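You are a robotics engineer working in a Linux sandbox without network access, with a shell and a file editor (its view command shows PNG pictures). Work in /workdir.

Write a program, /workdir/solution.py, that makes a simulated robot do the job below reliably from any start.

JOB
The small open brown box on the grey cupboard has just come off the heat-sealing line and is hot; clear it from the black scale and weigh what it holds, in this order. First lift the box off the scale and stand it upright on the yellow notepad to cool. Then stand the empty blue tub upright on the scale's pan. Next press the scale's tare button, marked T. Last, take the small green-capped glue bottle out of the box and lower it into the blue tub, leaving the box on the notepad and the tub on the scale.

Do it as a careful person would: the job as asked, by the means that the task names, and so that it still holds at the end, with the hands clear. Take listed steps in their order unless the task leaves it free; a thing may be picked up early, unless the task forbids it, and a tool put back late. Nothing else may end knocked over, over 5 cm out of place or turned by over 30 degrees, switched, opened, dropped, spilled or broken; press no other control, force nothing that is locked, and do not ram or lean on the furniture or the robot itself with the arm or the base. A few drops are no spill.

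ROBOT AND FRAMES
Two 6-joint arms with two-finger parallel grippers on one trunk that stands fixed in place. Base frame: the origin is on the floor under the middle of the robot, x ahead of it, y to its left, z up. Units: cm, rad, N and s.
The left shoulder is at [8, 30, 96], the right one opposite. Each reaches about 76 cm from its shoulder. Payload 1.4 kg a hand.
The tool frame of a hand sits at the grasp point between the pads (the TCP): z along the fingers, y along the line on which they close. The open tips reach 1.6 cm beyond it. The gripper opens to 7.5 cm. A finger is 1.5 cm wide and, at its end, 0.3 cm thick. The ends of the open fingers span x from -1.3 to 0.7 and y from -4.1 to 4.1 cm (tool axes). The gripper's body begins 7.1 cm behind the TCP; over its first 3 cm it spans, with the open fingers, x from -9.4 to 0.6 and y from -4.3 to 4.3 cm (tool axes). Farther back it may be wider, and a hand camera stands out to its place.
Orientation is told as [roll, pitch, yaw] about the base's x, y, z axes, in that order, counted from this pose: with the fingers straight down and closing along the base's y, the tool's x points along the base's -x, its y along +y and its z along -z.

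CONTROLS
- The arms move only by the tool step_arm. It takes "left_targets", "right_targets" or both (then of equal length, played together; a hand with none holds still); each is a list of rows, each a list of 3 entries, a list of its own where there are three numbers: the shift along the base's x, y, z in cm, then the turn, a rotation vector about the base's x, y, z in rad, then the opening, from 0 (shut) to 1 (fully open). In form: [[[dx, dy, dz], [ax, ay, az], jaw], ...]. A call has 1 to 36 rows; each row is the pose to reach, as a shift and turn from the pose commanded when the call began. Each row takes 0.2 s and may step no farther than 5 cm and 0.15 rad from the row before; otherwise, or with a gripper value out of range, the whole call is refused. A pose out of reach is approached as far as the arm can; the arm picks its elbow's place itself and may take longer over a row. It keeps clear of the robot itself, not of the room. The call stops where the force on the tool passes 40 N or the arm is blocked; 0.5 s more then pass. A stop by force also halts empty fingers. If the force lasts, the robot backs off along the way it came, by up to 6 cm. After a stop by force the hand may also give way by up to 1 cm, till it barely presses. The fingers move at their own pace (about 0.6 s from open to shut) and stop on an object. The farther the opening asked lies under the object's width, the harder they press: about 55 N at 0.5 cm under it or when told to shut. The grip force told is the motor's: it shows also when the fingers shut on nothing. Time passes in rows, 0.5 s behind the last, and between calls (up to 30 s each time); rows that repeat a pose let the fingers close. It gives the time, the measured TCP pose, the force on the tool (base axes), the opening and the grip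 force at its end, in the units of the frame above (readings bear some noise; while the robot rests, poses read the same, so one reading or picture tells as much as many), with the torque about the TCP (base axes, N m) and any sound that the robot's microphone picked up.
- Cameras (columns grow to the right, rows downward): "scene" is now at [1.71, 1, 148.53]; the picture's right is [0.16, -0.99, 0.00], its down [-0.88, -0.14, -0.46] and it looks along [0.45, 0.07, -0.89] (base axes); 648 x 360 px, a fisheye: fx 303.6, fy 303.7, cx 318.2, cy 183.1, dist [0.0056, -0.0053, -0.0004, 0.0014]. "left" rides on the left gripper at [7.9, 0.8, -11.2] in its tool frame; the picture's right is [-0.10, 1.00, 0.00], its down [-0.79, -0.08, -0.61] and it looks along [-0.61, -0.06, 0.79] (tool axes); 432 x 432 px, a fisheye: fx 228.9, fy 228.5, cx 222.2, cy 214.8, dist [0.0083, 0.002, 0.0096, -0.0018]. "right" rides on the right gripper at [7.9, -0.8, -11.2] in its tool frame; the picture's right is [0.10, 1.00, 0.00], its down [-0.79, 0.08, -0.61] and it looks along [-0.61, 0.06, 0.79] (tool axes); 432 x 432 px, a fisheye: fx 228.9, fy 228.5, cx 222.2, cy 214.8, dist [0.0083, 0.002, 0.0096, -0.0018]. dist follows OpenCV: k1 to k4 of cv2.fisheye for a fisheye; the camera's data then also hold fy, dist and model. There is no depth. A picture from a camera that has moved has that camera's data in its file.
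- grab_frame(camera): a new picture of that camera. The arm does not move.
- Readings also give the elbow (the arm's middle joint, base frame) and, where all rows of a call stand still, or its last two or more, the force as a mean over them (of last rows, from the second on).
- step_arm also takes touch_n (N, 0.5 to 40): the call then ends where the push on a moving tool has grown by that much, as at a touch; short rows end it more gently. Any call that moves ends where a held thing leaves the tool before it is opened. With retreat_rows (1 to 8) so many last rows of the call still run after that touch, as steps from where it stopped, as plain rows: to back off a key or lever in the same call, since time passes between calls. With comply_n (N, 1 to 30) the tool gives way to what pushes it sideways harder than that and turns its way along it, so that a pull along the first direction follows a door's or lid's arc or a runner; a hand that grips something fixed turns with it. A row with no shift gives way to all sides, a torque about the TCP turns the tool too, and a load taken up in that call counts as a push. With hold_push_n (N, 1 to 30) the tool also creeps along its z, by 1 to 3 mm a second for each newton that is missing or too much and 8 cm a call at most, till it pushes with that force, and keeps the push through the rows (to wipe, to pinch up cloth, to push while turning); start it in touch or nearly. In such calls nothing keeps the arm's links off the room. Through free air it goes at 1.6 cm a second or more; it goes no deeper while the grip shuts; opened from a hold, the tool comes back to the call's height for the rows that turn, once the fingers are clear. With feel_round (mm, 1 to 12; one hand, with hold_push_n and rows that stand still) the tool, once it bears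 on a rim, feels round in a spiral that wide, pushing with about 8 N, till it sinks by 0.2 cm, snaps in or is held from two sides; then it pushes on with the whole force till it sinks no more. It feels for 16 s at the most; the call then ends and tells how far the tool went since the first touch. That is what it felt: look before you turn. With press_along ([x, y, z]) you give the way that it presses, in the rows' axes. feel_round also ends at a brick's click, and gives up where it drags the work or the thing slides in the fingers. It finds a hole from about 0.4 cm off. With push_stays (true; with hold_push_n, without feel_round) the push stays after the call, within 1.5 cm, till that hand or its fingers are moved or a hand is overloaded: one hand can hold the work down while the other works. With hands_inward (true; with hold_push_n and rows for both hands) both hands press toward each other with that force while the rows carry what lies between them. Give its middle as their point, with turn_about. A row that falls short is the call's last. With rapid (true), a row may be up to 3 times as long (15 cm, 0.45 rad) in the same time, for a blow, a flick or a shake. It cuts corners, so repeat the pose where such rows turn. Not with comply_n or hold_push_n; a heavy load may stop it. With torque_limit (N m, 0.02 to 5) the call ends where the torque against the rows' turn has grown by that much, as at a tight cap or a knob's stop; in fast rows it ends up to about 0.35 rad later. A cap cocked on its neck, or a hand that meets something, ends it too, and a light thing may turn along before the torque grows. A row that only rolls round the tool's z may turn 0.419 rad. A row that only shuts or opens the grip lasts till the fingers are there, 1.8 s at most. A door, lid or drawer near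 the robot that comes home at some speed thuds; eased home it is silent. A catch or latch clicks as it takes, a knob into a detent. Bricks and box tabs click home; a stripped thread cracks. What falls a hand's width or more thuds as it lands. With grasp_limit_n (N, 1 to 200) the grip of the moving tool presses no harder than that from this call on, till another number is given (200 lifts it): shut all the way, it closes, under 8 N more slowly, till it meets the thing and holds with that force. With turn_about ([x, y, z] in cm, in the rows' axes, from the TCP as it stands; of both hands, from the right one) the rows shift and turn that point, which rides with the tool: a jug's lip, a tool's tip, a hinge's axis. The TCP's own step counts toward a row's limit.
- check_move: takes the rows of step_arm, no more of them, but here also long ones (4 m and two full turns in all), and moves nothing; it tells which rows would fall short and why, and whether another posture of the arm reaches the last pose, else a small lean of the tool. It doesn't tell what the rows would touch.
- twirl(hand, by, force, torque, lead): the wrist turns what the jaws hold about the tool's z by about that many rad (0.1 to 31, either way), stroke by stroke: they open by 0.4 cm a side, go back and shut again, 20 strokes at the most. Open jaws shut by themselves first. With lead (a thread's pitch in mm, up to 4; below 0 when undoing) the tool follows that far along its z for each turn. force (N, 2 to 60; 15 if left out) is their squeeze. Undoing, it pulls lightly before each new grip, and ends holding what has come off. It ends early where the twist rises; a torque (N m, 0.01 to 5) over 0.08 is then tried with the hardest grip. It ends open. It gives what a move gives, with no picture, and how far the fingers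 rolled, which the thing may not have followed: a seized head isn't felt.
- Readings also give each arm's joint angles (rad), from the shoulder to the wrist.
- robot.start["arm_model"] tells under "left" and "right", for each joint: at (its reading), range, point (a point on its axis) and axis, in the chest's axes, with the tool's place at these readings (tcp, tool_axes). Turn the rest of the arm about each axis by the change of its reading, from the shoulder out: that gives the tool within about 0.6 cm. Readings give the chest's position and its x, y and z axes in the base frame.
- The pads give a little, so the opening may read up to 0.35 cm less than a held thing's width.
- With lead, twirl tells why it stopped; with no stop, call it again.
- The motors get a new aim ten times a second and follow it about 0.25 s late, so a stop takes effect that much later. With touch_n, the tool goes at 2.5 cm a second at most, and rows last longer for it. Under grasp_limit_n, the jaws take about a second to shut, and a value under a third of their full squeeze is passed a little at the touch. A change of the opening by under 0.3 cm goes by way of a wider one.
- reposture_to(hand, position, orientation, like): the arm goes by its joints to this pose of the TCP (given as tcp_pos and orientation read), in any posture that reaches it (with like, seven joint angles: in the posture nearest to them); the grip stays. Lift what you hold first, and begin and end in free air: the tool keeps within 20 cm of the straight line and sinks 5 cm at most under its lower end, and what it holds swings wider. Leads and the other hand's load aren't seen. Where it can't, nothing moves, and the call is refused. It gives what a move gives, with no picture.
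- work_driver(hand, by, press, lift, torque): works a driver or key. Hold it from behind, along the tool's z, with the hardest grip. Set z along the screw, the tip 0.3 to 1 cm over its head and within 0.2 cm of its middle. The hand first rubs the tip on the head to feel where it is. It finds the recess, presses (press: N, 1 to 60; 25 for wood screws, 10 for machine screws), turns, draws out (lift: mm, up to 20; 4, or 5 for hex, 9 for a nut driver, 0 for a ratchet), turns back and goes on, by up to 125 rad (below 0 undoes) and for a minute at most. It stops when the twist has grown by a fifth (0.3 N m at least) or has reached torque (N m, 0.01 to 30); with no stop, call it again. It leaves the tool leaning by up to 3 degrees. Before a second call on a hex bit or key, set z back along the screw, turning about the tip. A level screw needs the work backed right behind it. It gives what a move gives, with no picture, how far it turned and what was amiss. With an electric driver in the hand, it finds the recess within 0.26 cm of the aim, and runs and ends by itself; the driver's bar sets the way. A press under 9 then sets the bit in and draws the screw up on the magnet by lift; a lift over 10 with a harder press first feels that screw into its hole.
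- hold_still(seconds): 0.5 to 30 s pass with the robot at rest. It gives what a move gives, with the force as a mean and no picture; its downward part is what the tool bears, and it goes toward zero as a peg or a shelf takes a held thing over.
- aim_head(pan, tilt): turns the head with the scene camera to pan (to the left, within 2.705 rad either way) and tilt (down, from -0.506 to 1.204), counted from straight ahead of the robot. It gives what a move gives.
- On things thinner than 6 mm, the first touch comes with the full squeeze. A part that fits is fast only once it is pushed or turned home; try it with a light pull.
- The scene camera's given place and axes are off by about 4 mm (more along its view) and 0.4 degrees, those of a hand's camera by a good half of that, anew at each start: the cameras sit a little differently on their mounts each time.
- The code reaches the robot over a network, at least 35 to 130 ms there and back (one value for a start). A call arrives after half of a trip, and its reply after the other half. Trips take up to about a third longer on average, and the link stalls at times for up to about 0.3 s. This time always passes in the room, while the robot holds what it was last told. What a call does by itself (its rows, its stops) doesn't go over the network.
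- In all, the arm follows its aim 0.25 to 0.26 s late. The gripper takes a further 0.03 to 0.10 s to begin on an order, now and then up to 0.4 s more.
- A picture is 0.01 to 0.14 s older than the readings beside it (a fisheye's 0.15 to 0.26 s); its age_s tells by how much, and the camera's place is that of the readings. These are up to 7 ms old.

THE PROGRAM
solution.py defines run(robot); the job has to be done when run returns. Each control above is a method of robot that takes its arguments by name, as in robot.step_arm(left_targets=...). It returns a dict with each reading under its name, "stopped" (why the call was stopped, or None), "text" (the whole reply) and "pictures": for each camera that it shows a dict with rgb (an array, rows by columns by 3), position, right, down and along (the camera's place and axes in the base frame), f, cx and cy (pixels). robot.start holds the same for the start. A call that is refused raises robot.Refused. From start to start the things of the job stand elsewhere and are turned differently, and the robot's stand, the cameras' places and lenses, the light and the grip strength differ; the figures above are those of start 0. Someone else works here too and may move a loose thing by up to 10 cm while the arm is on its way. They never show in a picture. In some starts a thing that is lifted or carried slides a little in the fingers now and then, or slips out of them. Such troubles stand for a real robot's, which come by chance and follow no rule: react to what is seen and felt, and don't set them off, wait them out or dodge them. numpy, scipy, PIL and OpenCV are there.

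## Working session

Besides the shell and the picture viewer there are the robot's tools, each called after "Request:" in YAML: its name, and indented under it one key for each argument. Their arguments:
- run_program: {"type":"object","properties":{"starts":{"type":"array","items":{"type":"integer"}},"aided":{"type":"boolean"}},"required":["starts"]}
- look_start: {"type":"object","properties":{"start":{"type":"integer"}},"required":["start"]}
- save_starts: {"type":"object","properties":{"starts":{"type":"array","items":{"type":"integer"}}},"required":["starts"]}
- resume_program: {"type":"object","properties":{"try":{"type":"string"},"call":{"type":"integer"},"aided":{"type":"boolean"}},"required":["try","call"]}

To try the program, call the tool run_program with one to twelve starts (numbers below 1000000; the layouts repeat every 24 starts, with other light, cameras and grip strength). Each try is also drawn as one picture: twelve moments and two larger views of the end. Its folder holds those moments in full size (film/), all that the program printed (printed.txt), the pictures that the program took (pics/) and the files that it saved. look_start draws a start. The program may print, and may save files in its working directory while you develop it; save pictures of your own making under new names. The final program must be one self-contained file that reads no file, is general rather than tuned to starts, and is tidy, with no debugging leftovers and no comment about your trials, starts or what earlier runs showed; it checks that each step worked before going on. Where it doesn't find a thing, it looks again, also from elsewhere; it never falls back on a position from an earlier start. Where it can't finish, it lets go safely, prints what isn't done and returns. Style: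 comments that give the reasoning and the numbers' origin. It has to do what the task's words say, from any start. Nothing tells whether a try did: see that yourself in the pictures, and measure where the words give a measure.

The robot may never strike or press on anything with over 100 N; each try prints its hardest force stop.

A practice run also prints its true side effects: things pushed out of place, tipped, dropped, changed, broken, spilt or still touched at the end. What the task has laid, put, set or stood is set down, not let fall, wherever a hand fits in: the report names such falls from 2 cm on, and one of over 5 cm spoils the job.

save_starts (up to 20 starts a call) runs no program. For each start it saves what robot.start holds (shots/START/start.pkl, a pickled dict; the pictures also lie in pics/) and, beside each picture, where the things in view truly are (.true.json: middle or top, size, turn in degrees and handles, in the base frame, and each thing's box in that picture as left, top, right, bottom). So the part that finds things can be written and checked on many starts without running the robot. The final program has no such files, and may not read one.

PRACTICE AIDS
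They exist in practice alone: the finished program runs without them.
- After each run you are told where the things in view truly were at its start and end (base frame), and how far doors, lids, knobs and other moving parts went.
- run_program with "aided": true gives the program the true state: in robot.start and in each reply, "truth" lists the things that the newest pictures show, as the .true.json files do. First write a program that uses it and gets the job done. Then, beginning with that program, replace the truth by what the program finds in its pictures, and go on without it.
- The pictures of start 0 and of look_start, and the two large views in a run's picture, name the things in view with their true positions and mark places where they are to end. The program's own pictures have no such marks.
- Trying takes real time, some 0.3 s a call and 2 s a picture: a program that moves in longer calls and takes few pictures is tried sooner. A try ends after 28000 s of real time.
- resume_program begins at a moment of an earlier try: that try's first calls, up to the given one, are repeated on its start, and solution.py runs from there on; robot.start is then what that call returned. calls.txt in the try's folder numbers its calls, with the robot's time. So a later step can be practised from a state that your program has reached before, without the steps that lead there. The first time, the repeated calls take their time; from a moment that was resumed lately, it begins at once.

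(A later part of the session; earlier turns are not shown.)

View /workdir/dev/m0.png

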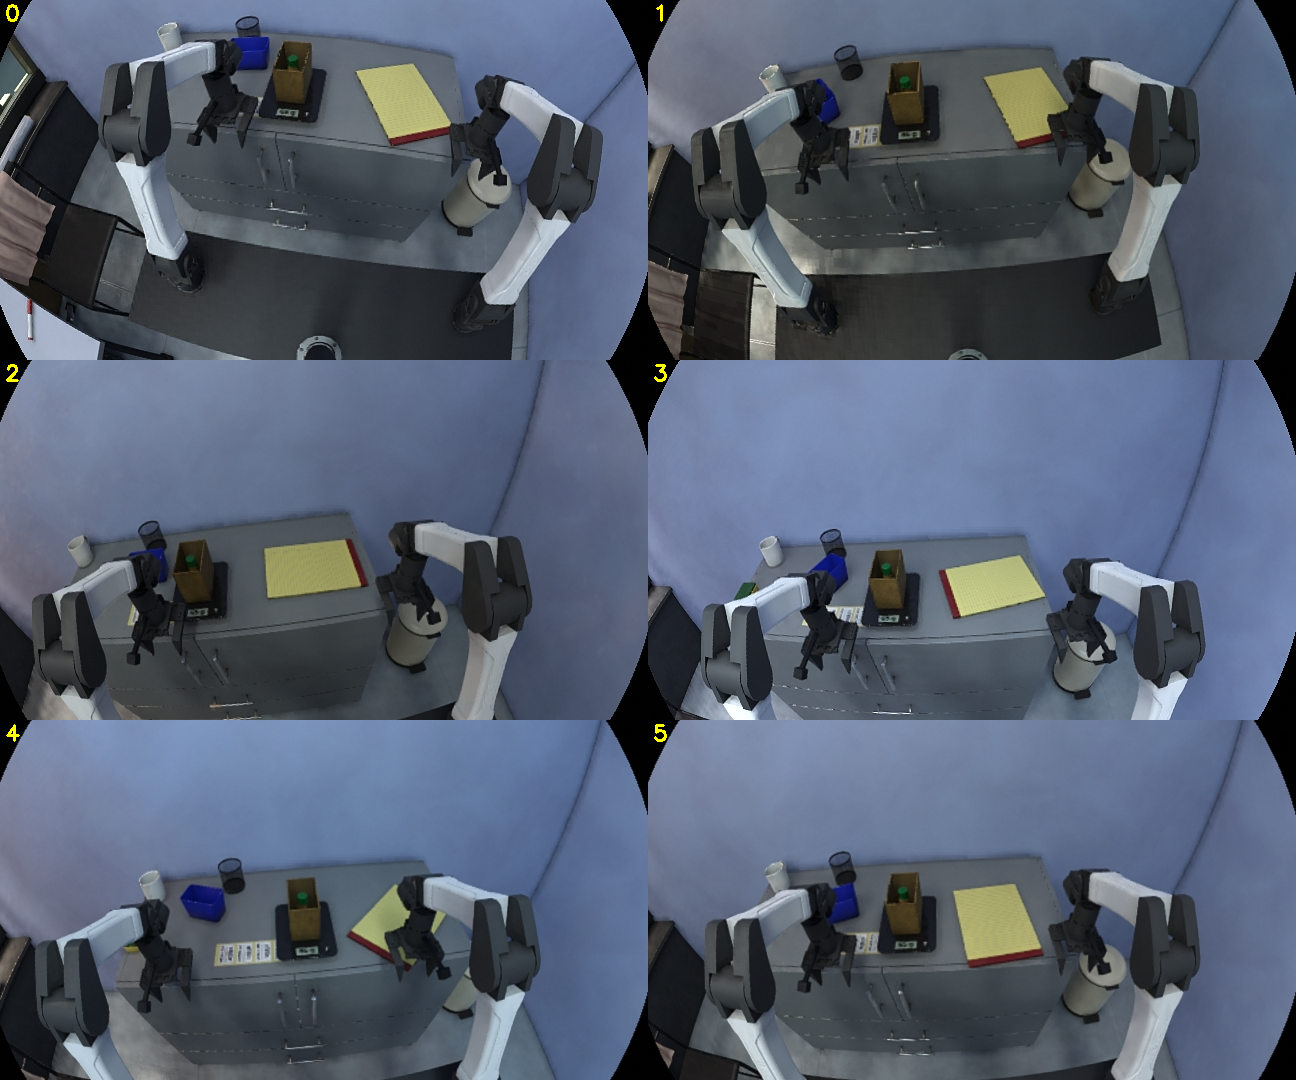

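```bash
cd /workdir; python3 -c "
import cv2,pickle,numpy as np
o=[]
for s,(x,y) in [(4,(180,130)),(5,(150,120))]:
    d=pickle.load(open(f'shots/{s}/start.pkl','rb'))
    im=d['pictures']['scene']['rgb'][:,:,::-1]
    o.append(cv2.resize(im[y:y+140,x:x+170],None,fx=4.5,fy=4.5,interpolation=cv2.INTER_CUBIC))
cv2.imwrite('dev/z.png',np.hstack(o))
o=[]
for s in [0,4,5]:
    d=pickle.load(open(f'shots/{s}/start.pkl','rb'))
    o.append(np.vstack([d['pictures'][c]['rgb'][:,:,::-1] for c in ['left','right']]))
cv2.imwrite('dev/z2.png',np.hstack(o))
"
```

```text
(no output)
```

View /workdir/dev/z.png

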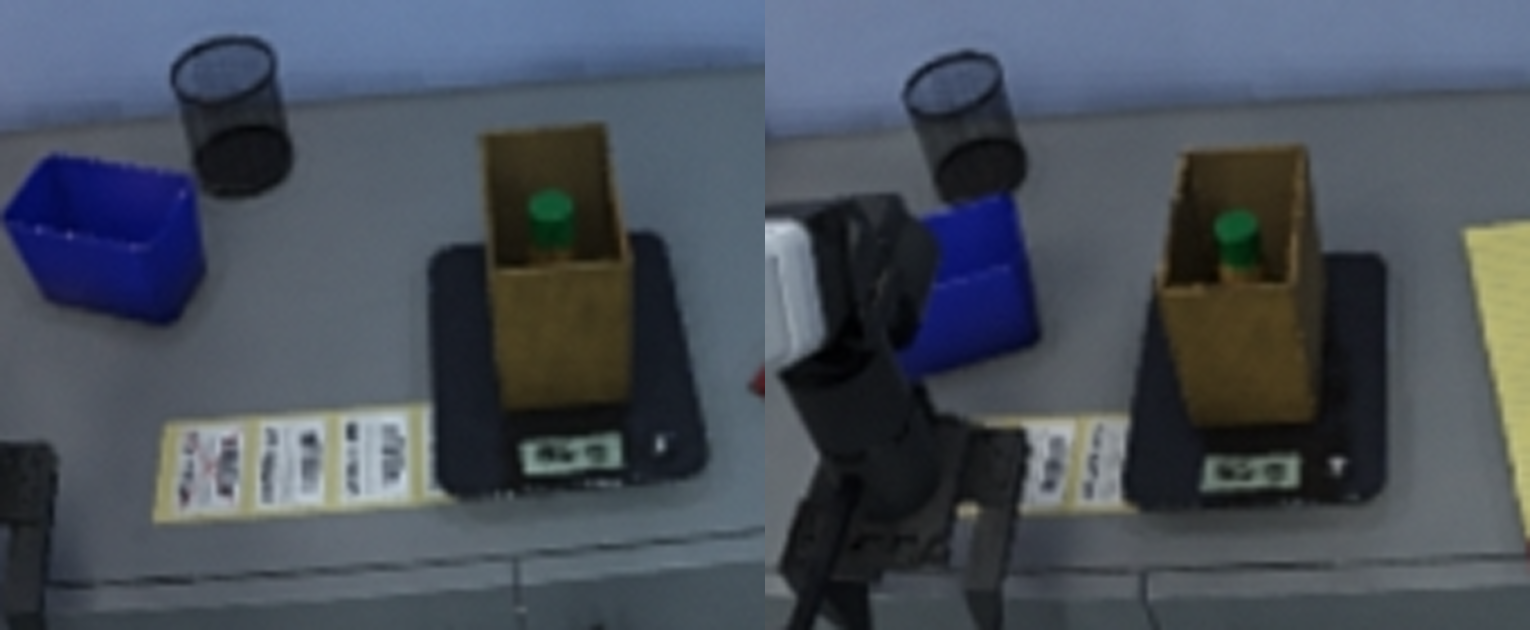

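View /workdir/dev/z2.png

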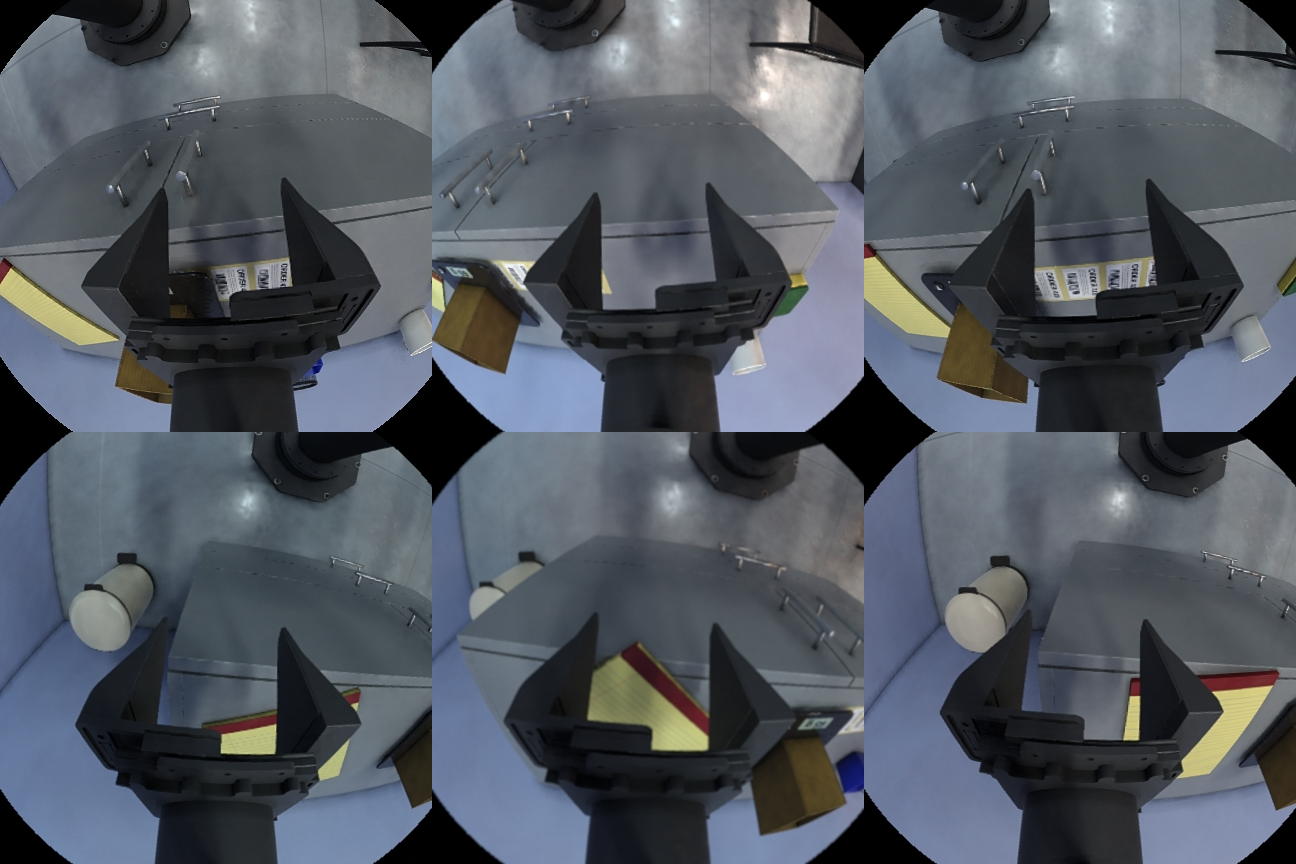

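View /workdir/dev/m1.png

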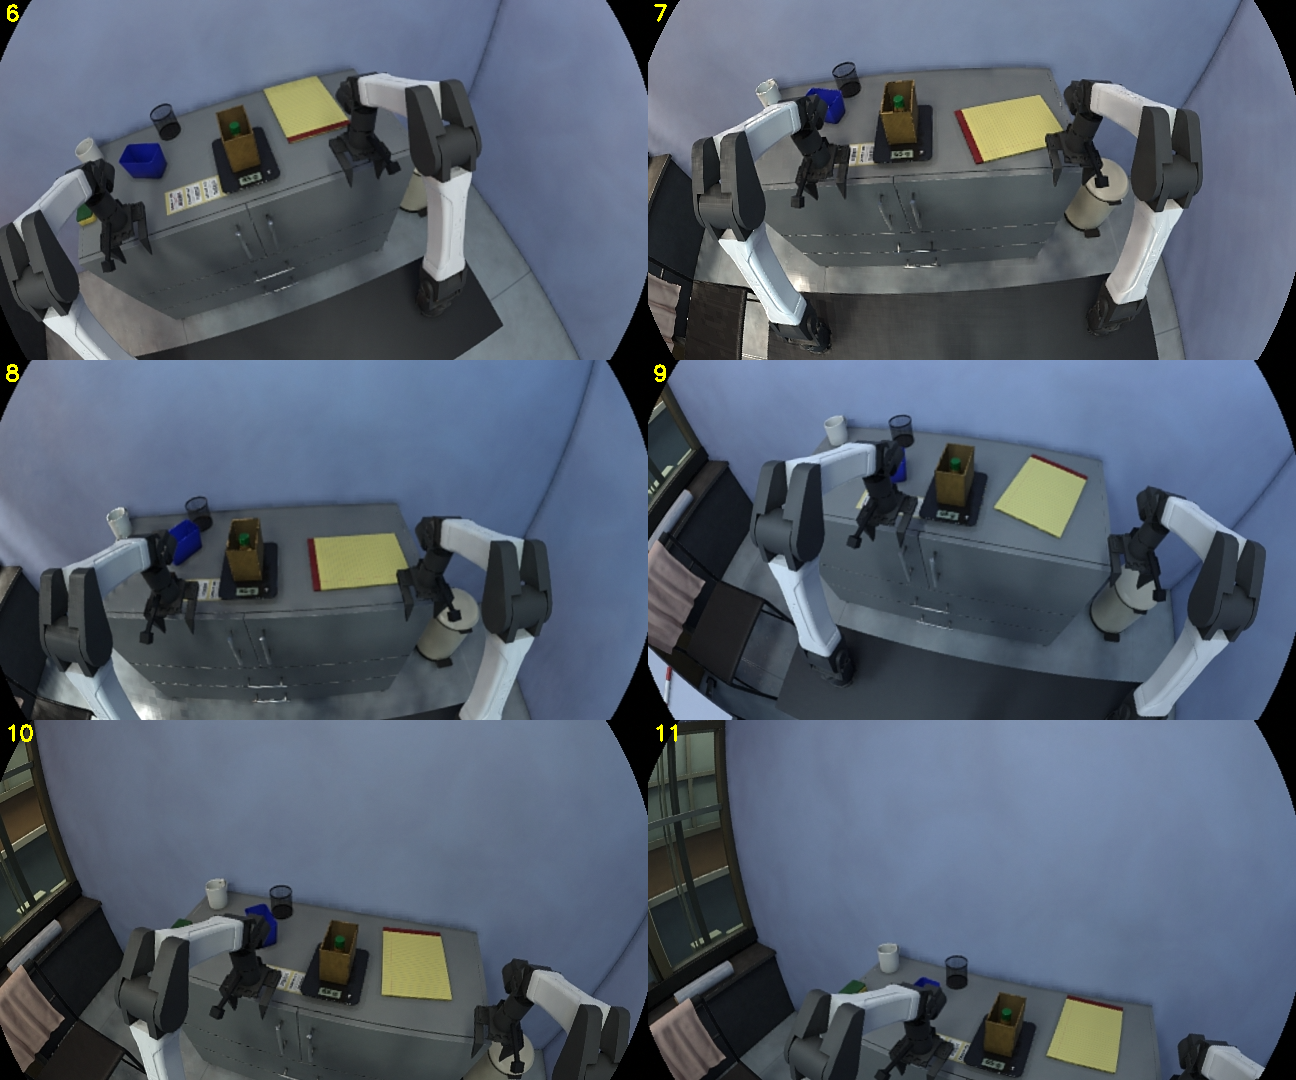

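View /workdir/dev/m3.png

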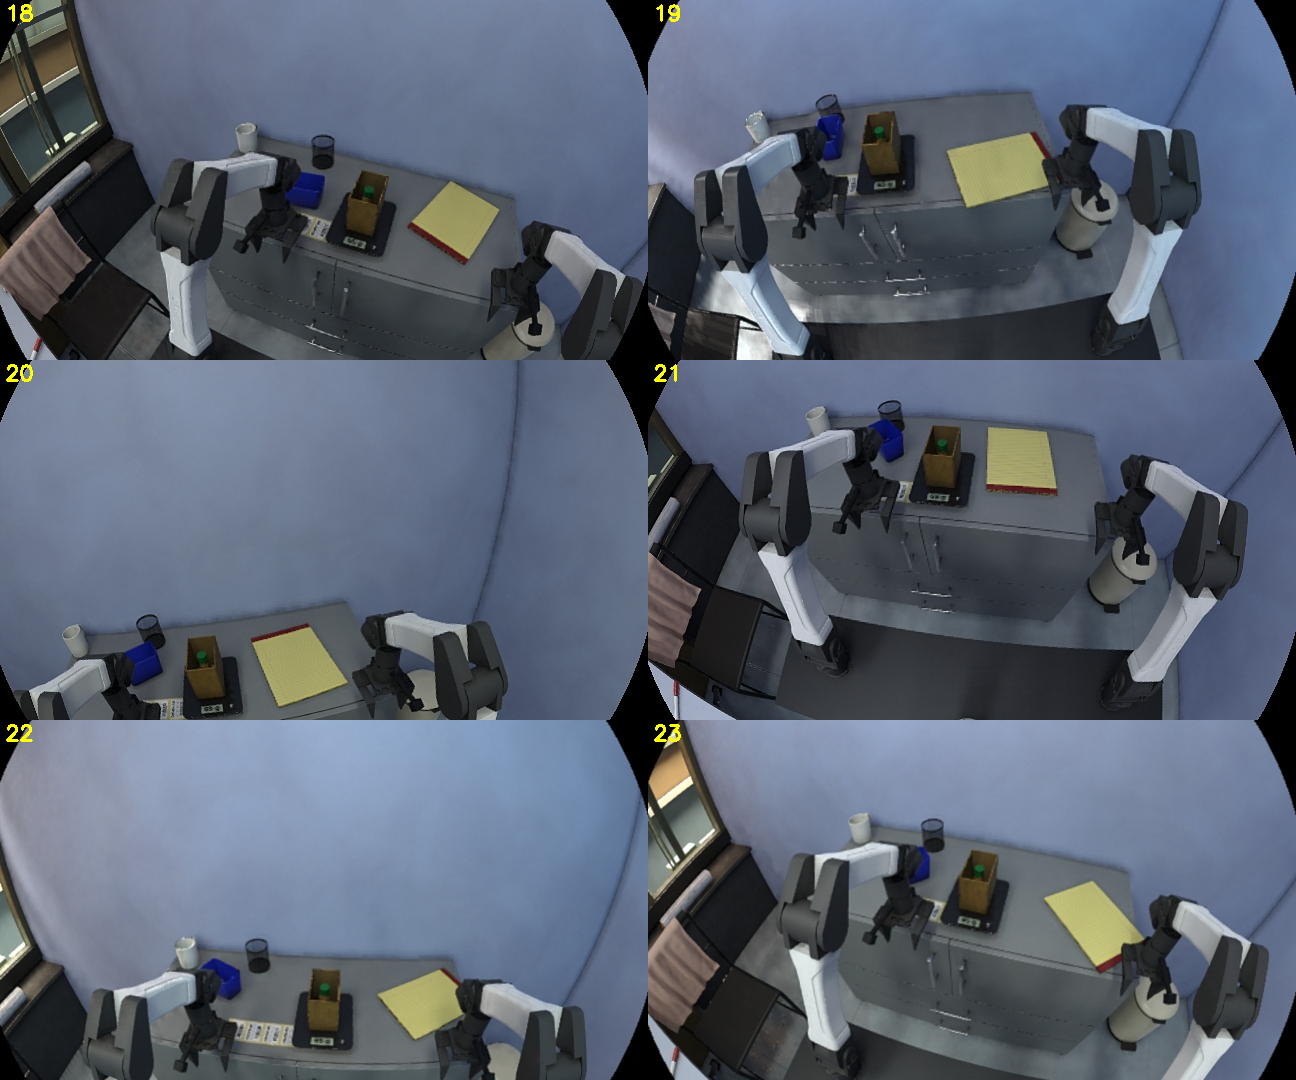

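```bash
cd /workdir; cat > dev/kin0.py <<'E'
import numpy as np,pickle
from scipy.spatial.transform import Rotation as Rot
def fk(m,q):
    R=np.eye(3);t=np.zeros(3);pts=[];axs=[]
    for a,p,q0,qi in zip(m['axis'],m['point'],m['at'],q):
        a=np.array(a);p=np.array(p)
        pts.append(R@p+t);axs.append(R@a)
        if np.linalg.norm(a)<.5: continue
        Ri=Rot.from_rotvec(a/np.linalg.norm(a)*(qi-q0)).as_matrix()
        t=t+R@(p-Ri@p);R=R@Ri
    return R@np.array(m['tcp'])+t,R@np.array(m['tool_axes']).T,pts,axs
if __name__=='__main__':
  np.set_printoptions(precision=3,suppress=True)
  for s in (0,1,9):
    d=pickle.load(open(f'shots/{s}/start.pkl','rb'))
    for h in ('left','right'):
        m=d['arm_model'][h]
        p,R,pts,axs=fk(m,[0,0,0,np.pi/2,np.pi/2,np.pi/2,0])
        print(s,h,p,R.T.ravel());print(np.array(pts).ravel());
E
python3 dev/kin0.py
cat > solution.py <<'E'
import numpy as np, pickle, time
from scipy.spatial.transform import Rotation as Rot
LOG=[]
def rec(tag,r):
    LOG.append((tag,r)); print('==',tag,list(r.get('pictures',{}).keys())); print(r['text']); return r
def rows(d,rv,jaw,n):
    return [[list(np.array(d)*(i+1)/n),list(np.array(rv)*(i+1)/n),jaw] for i in range(n)]
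def run(robot):
    print([a for a in dir(robot) if not a.startswith('__')])
    rec('start',robot.start)
    rec('head',robot.aim_head(pan=0.1,tilt=0.8))
    rec('grab',robot.grab_frame(camera='scene'))
    rec('chk',robot.check_move(left_targets=[[[0,0,15],[0,-0.9,0],1],[[20,0,10],[0,-0.9,0],1],[[30,0,5],[0,-0.9,0],1],[[35,0,5],[0,-0.9,0],1]]))
    rec('up',robot.step_arm(left_targets=rows([0,0,16],[0,-0.9,0],1,10),right_targets=rows([0,0,16],[0,-0.9,0],1,10)))
    for c in ('scene','left','right'): rec('grab',robot.grab_frame(camera=c))
    rec('fw',robot.step_arm(left_targets=rows([15,-12,0],[0,0,0],.4,10),right_targets=rows([15,12,0],[0,0,0],1,10)))
    for c in ('scene','left','right'): rec('grab',robot.grab_frame(camera=c))
    rec('fw',robot.step_arm(left_targets=rows([8,0,-3],[0,0,0],.4,10),right_targets=rows([-10,0,0],[0,0,1.2],1,10)))
    for c in ('scene','left','right'): rec('grab',robot.grab_frame(camera=c))
    rec('hold',robot.hold_still(seconds=0.5))
    pickle.dump(LOG,open('log.pkl','wb'))
E
```

```text
0 left [28.098 29.998  8.371] [-1.  0. -0.  0.  1. -0.  0.  0. -1.]
[ 6.    30.    -4.09   8.    30.     0.     8.    30.     0.     8.002
 29.999 26.404 32.498 30.002 32.402 36.455 30.002 25.004 32.498 29.997
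 21.472]
0 right [ 28.099 -30.005   8.368] [-1.  0. -0. -0.  1. -0. -0. -0. -1.]
[  6.    -30.     -4.09    8.    -29.998   0.      8.    -29.998   0.
   7.999 -29.992  26.404  32.498 -30.003  32.399  36.456 -29.998  25.001
  32.501 -29.997  21.468]
1 left [28.096 29.993  8.368] [-1.  0.  0. -0.  1. -0. -0. -0. -1.]
[ 6.    30.    -4.09   8.    29.995  0.     8.    29.995  0.     8.
 29.994 26.395 32.495 30.    32.401 36.443 30.    25.003 32.499 29.994
 21.47 ]
1 right [ 28.099 -30.      8.366] [-1.  0. -0.  0.  1. -0.  0. -0. -1.]
[  6.    -30.     -4.09    8.    -29.993   0.      8.    -29.993   0.
   7.995 -30.001  26.399  32.497 -29.997  32.403  36.449 -30.003  25.002
  32.501 -30.004  21.472]
9 left [28.097 30.     8.367] [-1.  0. -0. -0.  1.  0.  0.  0. -1.]
[ 6.    30.    -4.09   8.    29.999  0.     8.    29.999  0.     8.004
 29.995 26.399 32.499 29.999 32.398 36.454 29.998 24.998 32.497 29.998
 21.467]
9 right [ 28.098 -30.005   8.374] [-1.  0.  0.  0.  1.  0. -0.  0. -1.]
[  6.    -30.     -4.09    8.    -30.002   0.      8.    -30.002   0.
   7.999 -29.996  26.395  32.507 -30.003  32.398  36.453 -30.008  25.002
  32.496 -30.005  21.468]
```

Request:
run_program:
  starts: [0]
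  aided: true

```text
start 0: the program ran to its end; ended at 11 s after 16 calls; force stops 0; side effects: none; picture: runs/004_start0/film.png
truly, at the start (base frame, cm): small open box middle [64.8, 18.0, 89.9], turned 0.0 degrees; notepad middle [66.7, -15.0, 82.4], turned 114.0 degrees; blue tub middle [75.6, 35.2, 86.4], turned 95.0 degrees; kitchen scale pan top [64.8, 18.0, 83.8], turned -90.0 degrees; kitchen scale tare button middle [54.4, 12.5, 83.9], slid to -0.0 (shut 0.0, open 0.2); glue bottle middle [64.8, 18.0, 89.4], turned 0.0 degrees; blue tray top [75.6, 35.2, 82.4], turned 95.0 degrees; label backing sheet middle [57.0, 31.0, 82.0], turned 0.0 degrees; shipping label middle [57.0, 28.3, 82.0], turned 0.0 degrees; shipping label middle [57.0, 33.7, 82.0], turned 0.0 degrees; crossed-out label middle [57.0, 39.1, 82.0], turned 0.0 degrees; kitchen scale middle [63.0, 18.0, 82.9], turned -90.0 degrees; lid middle [64.8, 18.0, 94.0], turned 0.0 degrees; left grey cupboard door middle [47.7, 47.3, 65.0], turned to 0.0 degrees (shut 0.0, open 108.0); right grey cupboard door middle [47.7, -7.3, 65.0], turned to 0.0 degrees (shut 0.0, open 108.0)
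truly, at the end (base frame, cm): small open box middle [64.8, 18.0, 89.9], turned 0.0 degrees; notepad middle [66.7, -15.0, 82.4], turned 114.0 degrees; blue tub middle [75.6, 35.2, 86.4], turned 95.0 degrees; kitchen scale pan top [64.8, 18.0, 83.8], turned -90.0 degrees; glue bottle middle [64.8, 18.0, 89.4], turned 0.0 degrees; blue tray top [75.6, 35.2, 82.4], turned 95.0 degrees; lid middle [64.8, 18.0, 94.0], turned 0.0 degrees; kitchen scale middle [63.0, 18.0, 82.9], turned -90.0 degrees; shipping label middle [57.0, 28.3, 82.0], turned 0.0 degrees; label backing sheet middle [57.0, 31.0, 82.0], turned 0.0 degrees; shipping label middle [57.0, 33.7, 82.0], turned 0.0 degrees; crossed-out label middle [57.0, 39.1, 82.0], turned 0.0 degrees; pen pot middle [87.0, 39.0, 86.9], turned 0.0 degrees; right grey cupboard door middle [47.7, -7.3, 65.0], turned to 0.0 degrees (shut 0.0, open 108.0)
truly, parts that move: kitchen scale tare button slides from 0 (shut) to 2 (open) mm: -0 at the start, -0 to -0 on the way, -0 at the end; left grey cupboard door turns from 0 (shut) to 108 (open) degrees: 0 at the start, 0 to 0 on the way, 0 at the end; right grey cupboard door turns from 0 (shut) to 108 (open) degrees: 0 at the start, 0 to 0 on the way, 0 at the end
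0, 1.466, 0.51, 1.806, 0.18]
left_elbow: [15.34, 27.32, 121.49]
right_tcp_pos: [54.77, -18.13, 104.69]
right_orientation: [0.01, -0.917, 0.005]
right_contact_force: [-7.0, -2.6, -3.6]
right_wrist_torque: [0.02, -0.08, 0.03]
right_finger_gap: 7.51
right_finger_force: 0.1
right_joint angles: [0.295, 0.269, 0.0, 1.485, 0.49, 1.791, 0.18]
right_elbow: [14.67, -27.45, 121.61]
left joints allow a turn about the tool's z of: [2.269, -1.92]
right joints allow a turn about the tool's z of: [1.92, -2.269]
chest position: [-0.0, -0.02, 96.0]
chest axes: [[1.0, 0.0, 0.0], [0.0, 1.0, 0.0], [0.0, 0.0, 1.0]]
head pan, tilt: [0.098, 0.799]
== grab ['scene']
taken
== grab ['left']
taken
== grab ['right']
taken
== fw []
t: 9.7
left_tcp_pos: [62.69, 17.99, 101.78]
left_orientation: [0.01, -0.915, -0.005]
left_contact_force: [-7.5, 1.0, -3.2]
left_wrist_torque: [-0.03, -0.05, 0.02]
left_finger_gap: 2.99
left_finger_force: 0.1
left_joint angles: [0.257, 0.599, 0.0, 1.124, 0.522, 1.78, 0.157]
left_elbow: [22.36, 25.7, 117.7]
right_tcp_pos: [44.82, -17.91, 104.32]
right_orientation: [0.0, -0.904, 1.202]
right_contact_force: [-7.3, 1.7, -4.2]
right_wrist_torque: [-0.06, -0.08, -0.07]
right_finger_gap: 7.51
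right_finger_force: 0.1
right_joint angles: [0.07, 0.175, 0.0, 1.534, 0.937, 0.778, -0.922]
right_elbow: [12.77, -29.6, 121.93]
left joints allow a turn about the tool's z of: [2.269, -1.92]
right joints allow a turn about the tool's z of: [3.142, -1.047]
chest position: [-0.0, -0.02, 96.0]
chest axes: [[1.0, 0.0, 0.0], [0.0, 1.0, 0.0], [0.0, 0.0, 1.0]]
head pan, tilt: [0.098, 0.799]
== grab ['scene']
taken
== grab ['left']
taken
== grab ['right']
taken
== hold []
t: 10.9
left_tcp_pos: [62.7, 17.99, 101.79]
left_orientation: [0.01, -0.915, -0.005]
left_contact_force: [-6.1, 1.0, -2.0]
left_mean force: [-6.36, 1.29, -2.01]
left_wrist_torque: [-0.03, -0.11, 0.03]
left_finger_gap: 2.99
left_finger_force: 0.1
left_joint angles: [0.257, 0.599, 0.0, 1.124, 0.522, 1.78, 0.157]
left_elbow: [22.36, 25.7, 117.7]
right_tcp_pos: [44.84, -17.94, 104.36]
right_orientation: [-0.003, -0.906, 1.208]
right_contact_force: [-3.1, 1.7, -2.0]
right_mean force: [-3.77, 1.46, -1.62]
right_wrist_torque: [-0.05, 0.0, -0.06]
right_finger_gap: 7.51
right_finger_force: 0.1
right_joint angles: [0.068, 0.175, 0.0, 1.534, 0.939, 0.777, -0.927]
right_elbow: [12.37, -29.45, 122.08]
chest position: [-0.0, -0.02, 96.0]
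chest axes: [[1.0, 0.0, 0.0], [0.0, 1.0, 0.0], [0.0, 0.0, 1.0]]
head pan, tilt: [0.098, 0.799]
```

```bash
cd /workdir; ls -R runs/004_start0 | head -60; cat runs/004_start0/calls.txt | cut -c1-200; grep -v "^chest\|^head" runs/004_start0/printed.txt | sed -n '1p;18,75p' | cut -c1-600; python3 -c "
import cv2,pickle,numpy as np
L=pickle.load(open('runs/004_start0/log.pkl','rb'))
for t,r in L: print(t,[k for k in r.keys()][:40] if t in('chk','grab') else '')
P=[(c,p) for t,r in L[1:] for c,p in r['pictures'].items()]
h=[p['rgb'][:,:,::-1] for c,p in P if c!='scene']
cv2.imwrite('dev/z.png',np.vstack([np.hstack(h[0::2]),np.hstack(h[1::2])]))
s=[p['rgb'][:,:,::-1] for c,p in P if c=='scene']
cv2.imwrite('dev/z2.png',np.vstack([np.hstack(s[0:2]),np.hstack(s[2:4])]))
"
```

```text
runs/004_start0:
calls.txt
film
film.png
log.pkl
pics
printed.txt
solution.py

runs/004_start0/film:
00_0s.png
01_0s.png
02_1s.png
03_1s.png
04_4s.png
05_4s.png
06_7s.png
07_7s.png
08_10s.png
09_10s.png
10_11s.png
11_11s.png

runs/004_start0/pics:
000_left.json
000_left.png
000_right.json
000_right.png
000_scene.json
000_scene.png
002_scene.json
002_scene.png
005_scene.json
005_scene.png
006_left.json
006_left.png
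007_right.json
007_right.png
009_scene.json
009_scene.png
010_left.json
010_left.png
011_right.json
011_right.png
013_scene.json
013_scene.png
014_left.json
014_left.png
015_right.json
015_right.png
1 1.3 s aim_head
2 1.3 s grab_frame
3 1.4 s check_move
4 4.1 s step_arm
5 4.1 s grab_frame
6 4.2 s grab_frame
7 4.3 s grab_frame
8 6.8 s step_arm
9 6.9 s grab_frame
10 7.0 s grab_frame
11 7.0 s grab_frame
12 9.7 s step_arm
13 9.8 s grab_frame
14 9.8 s grab_frame
15 9.9 s grab_frame
16 10.9 s hold_still
['Refused', '_answer', '_n', 'start']
right_joint angles: [-0.002, 0.468, 0.0, 1.627, 1.04, 1.564, -0.003]
right_elbow: [19.86, -29.95, 119.71]
== head []
t: 1.3
left_tcp_pos: [39.77, 29.93, 88.61]
left_orientation: [0.007, -0.005, -0.009]
left_contact_force: [-0.7, -0.8, 0.0]
left_wrist_torque: [-0.02, 0.02, -0.01]
left_finger_gap: 7.5
left_finger_force: 0.1
left_joint angles: [0.005, 0.464, 0.0, 1.627, 1.045, 1.578, -0.003]
left_elbow: [19.66, 29.9, 119.44]
right_tcp_pos: [39.88, -29.96, 88.44]
right_orientation: [0.007, -0.007, 0.002]
right_contact_force: [-0.4, -0.1, 0.1]
right_wrist_torque: [-0.01, -0.01, -0.02]
right_finger_gap: 7.51
right_finger_force: 0.0
right_joint angles: [-0.002, 0.468, 0.0, 1.627, 1.04, 1.564, -0.003]
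right_elbow: [19.86, -29.95, 119.71]
== grab ['scene']
taken
== chk []
left hand would fall short: row 4 (row 4: the arm is stretched; short by 2.0 cm and 0.0 rad; no clear posture reaches the last pose from here; it does with the tool turned by [0.227, -0.367, 0.279] rad about the base axes)
== up []
t: 4.1
left_tcp_pos: [39.83, 29.92, 104.57]
left_orientation: [0.012, -0.897, -0.01]
left_contact_force: [2.6, 0.8, 2.0]
left_wrist_torque: [0.02, 0.07, -0.01]
left_finger_gap: 7.5
left_finger_force: 0.1
left_joint angles: [0.007, -0.361, 0.0, 2.079, 0.527, 1.581, -0.002]
left_elbow: [-1.45, 30.21, 120.95]
right_tcp_pos: [39.75, -30.05, 104.32]
right_orientation: [0.002, -0.897, 0.007]
right_contact_force: [4.5, 0.2, 3.4]
right_wrist_torque: [-0.02, 0.12, 0.01]
right_finger_gap: 7.51
right_finger_force: 0.1
right_joint angles: [-0.007, -0.365, 0.0, 2.093, 0.517, 1.559, -0.009]
right_elbow: [-1.46, -29.95, 120.64]
left joints allow a turn about the tool's z of: [2.094, -2.094]
right joints allow a turn about the tool's z of: [2.094, -2.094]
== grab ['scene']
taken
== grab ['left']
taken
== grab ['right']
taken
== fw []
t: 6.8
left_tcp_pos: [54.77, 18.08, 104.78]
left_orientation: [0.009, -0.911, -0.012]
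left_contact_force: [-7.1, 2.6, -3.3]
left_wrist_torque: [-0.05, -0.1, -0.06]
left_finger_gap: 2.99
left_finger_force: 0.1
start 
head 
grab ['stopped', 'text', 'taken', 'truth', 'pictures']
chk ['stopped', 'text', 'left hand would fall short', 'truth', 'pictures']
up 
grab ['stopped', 'text', 'taken', 'truth', 'pictures']
grab ['stopped', 'text', 'taken', 'truth', 'pictures']
grab ['stopped', 'text', 'taken', 'truth', 'pictures']
fw 
grab ['stopped', 'text', 'taken', 'truth', 'pictures']
grab ['stopped', 'text', 'taken', 'truth', 'pictures']
grab ['stopped', 'text', 'taken', 'truth', 'pictures']
fw 
grab ['stopped', 'text', 'taken', 'truth', 'pictures']
grab ['stopped', 'text', 'taken', 'truth', 'pictures']
grab ['stopped', 'text', 'taken', 'truth', 'pictures']
hold 
```

View /workdir/dev/z.png

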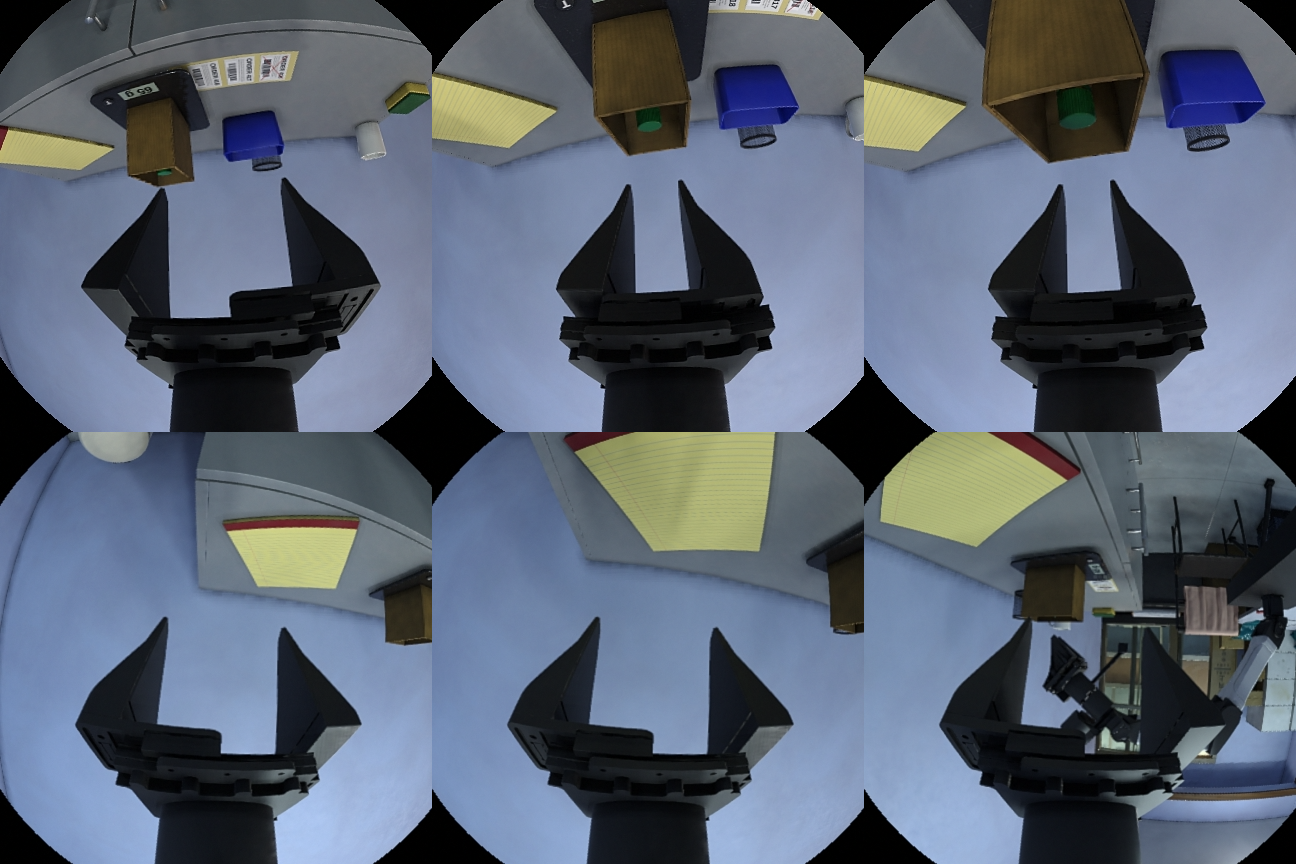

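View /workdir/dev/z2.png

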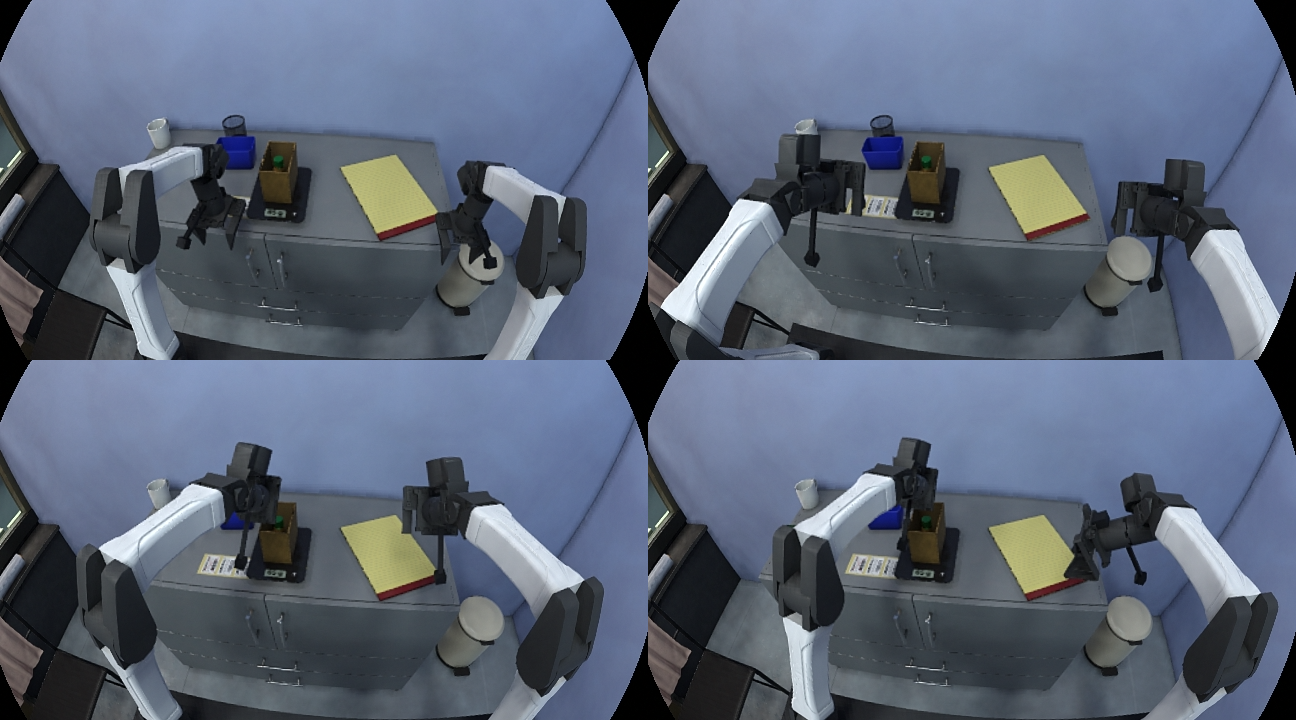

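View /workdir/runs/004_start0/film.png

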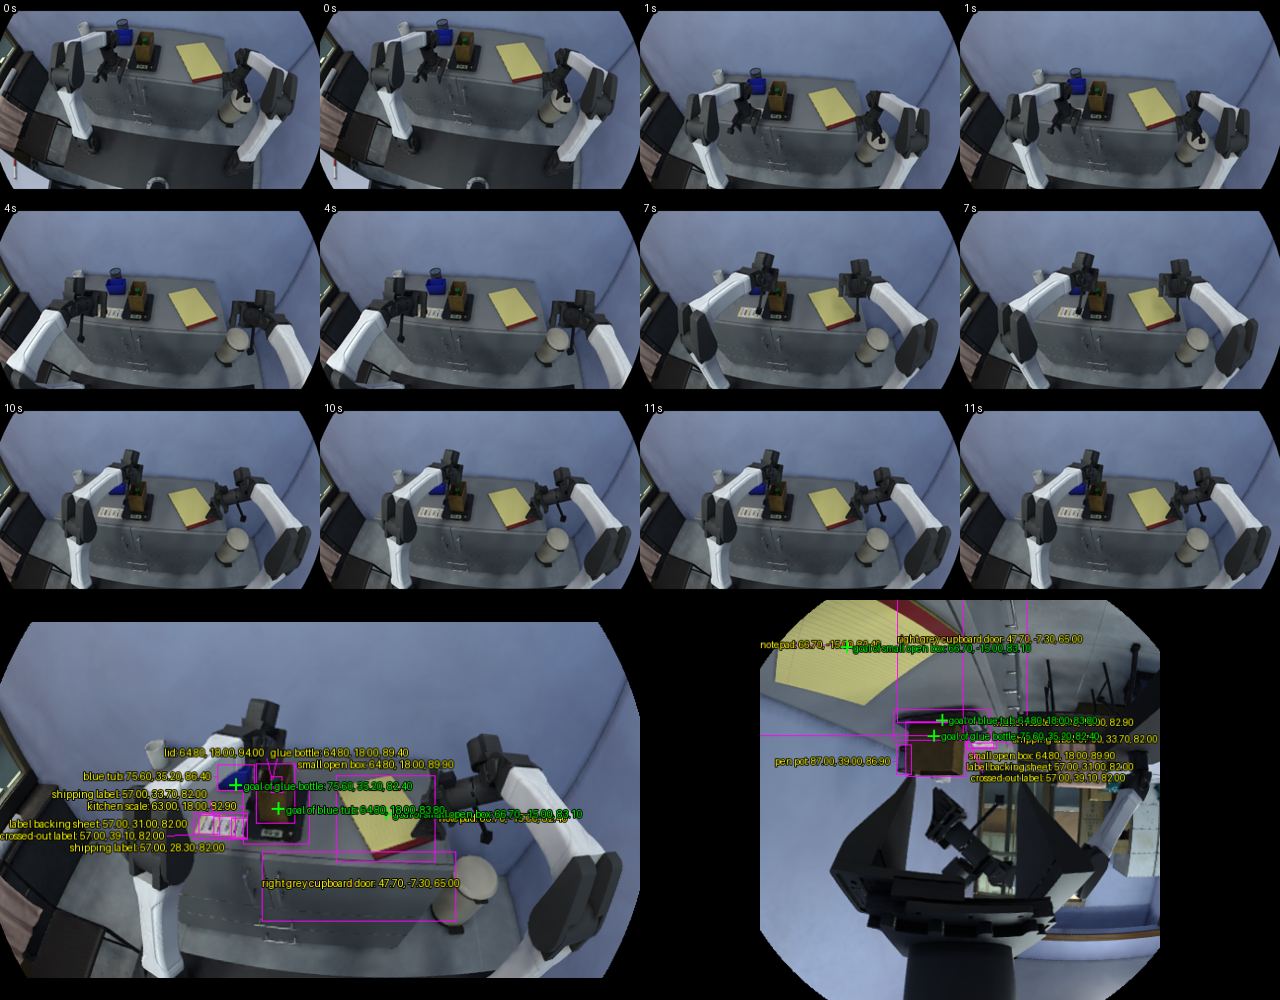

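```bash
cd /workdir; cat > solution.py <<'E'
import numpy as np, pickle, time
from scipy.spatial.transform import Rotation as Rot
LOG=[]
def rec(tag,r):
    LOG.append((tag,r)); return r
D=np.diag([-1.,1,-1])
def tool(pitch,yaw,roll=0):
    return Rot.from_euler('z',yaw).as_matrix()@Rot.from_euler('y',-pitch).as_matrix()@D@Rot.from_euler('z',roll).as_matrix()
def run(robot):
    st=dict(robot.start)
    def mv(h,p,R,jaw):
        p0=np.array(st[h+'_tcp_pos']);R0=Rot.from_euler('xyz',st[h+'_orientation']).as_matrix()@D
        d=np.array(p)-p0;rv=Rot.from_matrix(R@R0.T).as_rotvec()
        n=int(max(np.linalg.norm(d)/3,np.linalg.norm(rv)/.12,3))+1
        r=robot.step_arm(**{h+'_targets':[[list(d*(i+1)/n),list(rv*(i+1)/n),jaw] for i in range(n)]})
        st.update(r);rec('mv',r);print(h,p,r[h+'_tcp_pos'],r[h+'_orientation'],r['stopped'])
    robot.aim_head(pan=0.0,tilt=0.8)
    mv('left',[40,30,106],tool(.9,0),1)
    mv('right',[40,-30,106],tool(.9,0),1)
    mv('left',[45,2,115],tool(1.57,0),1)
    mv('right',[40,-14,118],tool(1.0,1.4),1)
    for j in (1,.6,.3,0):
        mv('left',[45,2,115],tool(1.57,0),j)
        for c in ('left','right'): rec('grab',robot.grab_frame(camera=c))
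        if j in (1,0): rec('grab',robot.grab_frame(camera='scene'))
    mv('left',[45,2,115],tool(1.57,0,-1.57),.4)
    for c in ('right','scene'): rec('grab',robot.grab_frame(camera=c))
    pickle.dump(LOG,open('log.pkl','wb'))
E
```

```text
(no output)
```

Request:
run_program:
  starts: [0]
  aided: true

```text
start 0: the program ran to its end; ended at 21 s after 22 calls; force stops 0; side effects: none; picture: runs/005_start0/film.png
truly, at the start (base frame, cm): small open box middle [64.8, 18.0, 89.9], turned 0.0 degrees; notepad middle [66.7, -15.0, 82.4], turned 114.0 degrees; blue tub middle [75.6, 35.2, 86.4], turned 95.0 degrees; kitchen scale pan top [64.8, 18.0, 83.8], turned -90.0 degrees; kitchen scale tare button middle [54.4, 12.5, 83.9], slid to -0.0 (shut 0.0, open 0.2); glue bottle middle [64.8, 18.0, 89.4], turned 0.0 degrees; blue tray top [75.6, 35.2, 82.4], turned 95.0 degrees; label backing sheet middle [57.0, 31.0, 82.0], turned 0.0 degrees; shipping label middle [57.0, 28.3, 82.0], turned 0.0 degrees; shipping label middle [57.0, 33.7, 82.0], turned 0.0 degrees; crossed-out label middle [57.0, 39.1, 82.0], turned 0.0 degrees; kitchen scale middle [63.0, 18.0, 82.9], turned -90.0 degrees; lid middle [64.8, 18.0, 94.0], turned 0.0 degrees; left grey cupboard door middle [47.7, 47.3, 65.0], turned to 0.0 degrees (shut 0.0, open 108.0); right grey cupboard door middle [47.7, -7.3, 65.0], turned to 0.0 degrees (shut 0.0, open 108.0)
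truly, at the end (base frame, cm): small open box middle [64.8, 18.0, 89.9], turned 0.0 degrees; notepad middle [66.7, -15.0, 82.4], turned 114.0 degrees; blue tub middle [75.6, 35.2, 86.4], turned 95.0 degrees; kitchen scale pan top [64.8, 18.0, 83.8], turned -90.0 degrees; kitchen scale tare button middle [54.4, 12.5, 83.9], slid to -0.0 (shut 0.0, open 0.2); blue tray top [75.6, 35.2, 82.4], turned 95.0 degrees; lid middle [64.8, 18.0, 94.0], turned 0.0 degrees; kitchen scale middle [63.0, 18.0, 82.9], turned -90.0 degrees; shipping label middle [57.0, 28.3, 82.0], turned 0.0 degrees
truly, parts that move: kitchen scale tare button slides from 0 (shut) to 2 (open) mm: -0 at the start, -0 to -0 on the way, -0 at the end; left grey cupboard door turns from 0 (shut) to 108 (open) degrees: 0 at the start, 0 to 0 on the way, 0 at the end; right grey cupboard door turns from 0 (shut) to 108 (open) degrees: 0 at the start, 0 to 0 on the way, 0 at the end
left [40, 30, 106] [39.83, 29.99, 106.03] [0.004, -0.893, -0.005] None
right [40, -30, 106] [39.92, -30.14, 105.91] [-0.002, -0.894, 0.005] None
left [45, 2, 115] [45.13, 2.27, 114.69] [0.609, -1.566, -0.611] None
right [40, -14, 118] [40.31, -13.95, 118.18] [-0.047, -1.014, 1.419] None
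left [45, 2, 115] [45.06, 1.99, 115.06] [-1.88, -1.565, 1.876] None
left [45, 2, 115] [44.99, 1.89, 115.19] [-2.901, -1.562, 2.901] None
left [45, 2, 115] [44.93, 2.03, 115.02] [1.468, -1.562, -1.461] None
left [45, 2, 115] [45.03, 1.99, 115.05] [-1.381, -1.569, 1.384] None
left [45, 2, 115] [45.06, 1.8, 114.92] [-1.574, -0.004, 1.569] None
```

```bash
cd /workdir; python3 -c "
import cv2,pickle,numpy as np
L=pickle.load(open('runs/005_start0/log.pkl','rb'))
P=[(c,p) for t,r in L for c,p in r['pictures'].items()]
def g(i): return (255*(i[:,:,::-1]/255.)**.55).astype(np.uint8)
h=[cv2.resize(g(p['rgb'])[0:260,80:400],None,fx=2,fy=2,interpolation=cv2.INTER_CUBIC) for c,p in P if c=='right']
cv2.imwrite('dev/z.png',np.vstack([np.hstack([h[0],h[2]]),np.hstack([h[3],h[4]])]))
h=[cv2.resize(g(p['rgb'])[150:380,60:400],None,fx=2,fy=2,interpolation=cv2.INTER_CUBIC) for c,p in P if c=='left']
cv2.imwrite('dev/z2.png',np.vstack([np.hstack([h[0],h[1]]),np.hstack([h[2],h[3]])]))
h=[cv2.resize(g(p['rgb'])[60:240,180:400],None,fx=2.5,fy=2.5,interpolation=cv2.INTER_CUBIC) for c,p in P if c=='scene']
cv2.imwrite('dev/z3.png',np.hstack(h))
"
```

```text
(no output)
```

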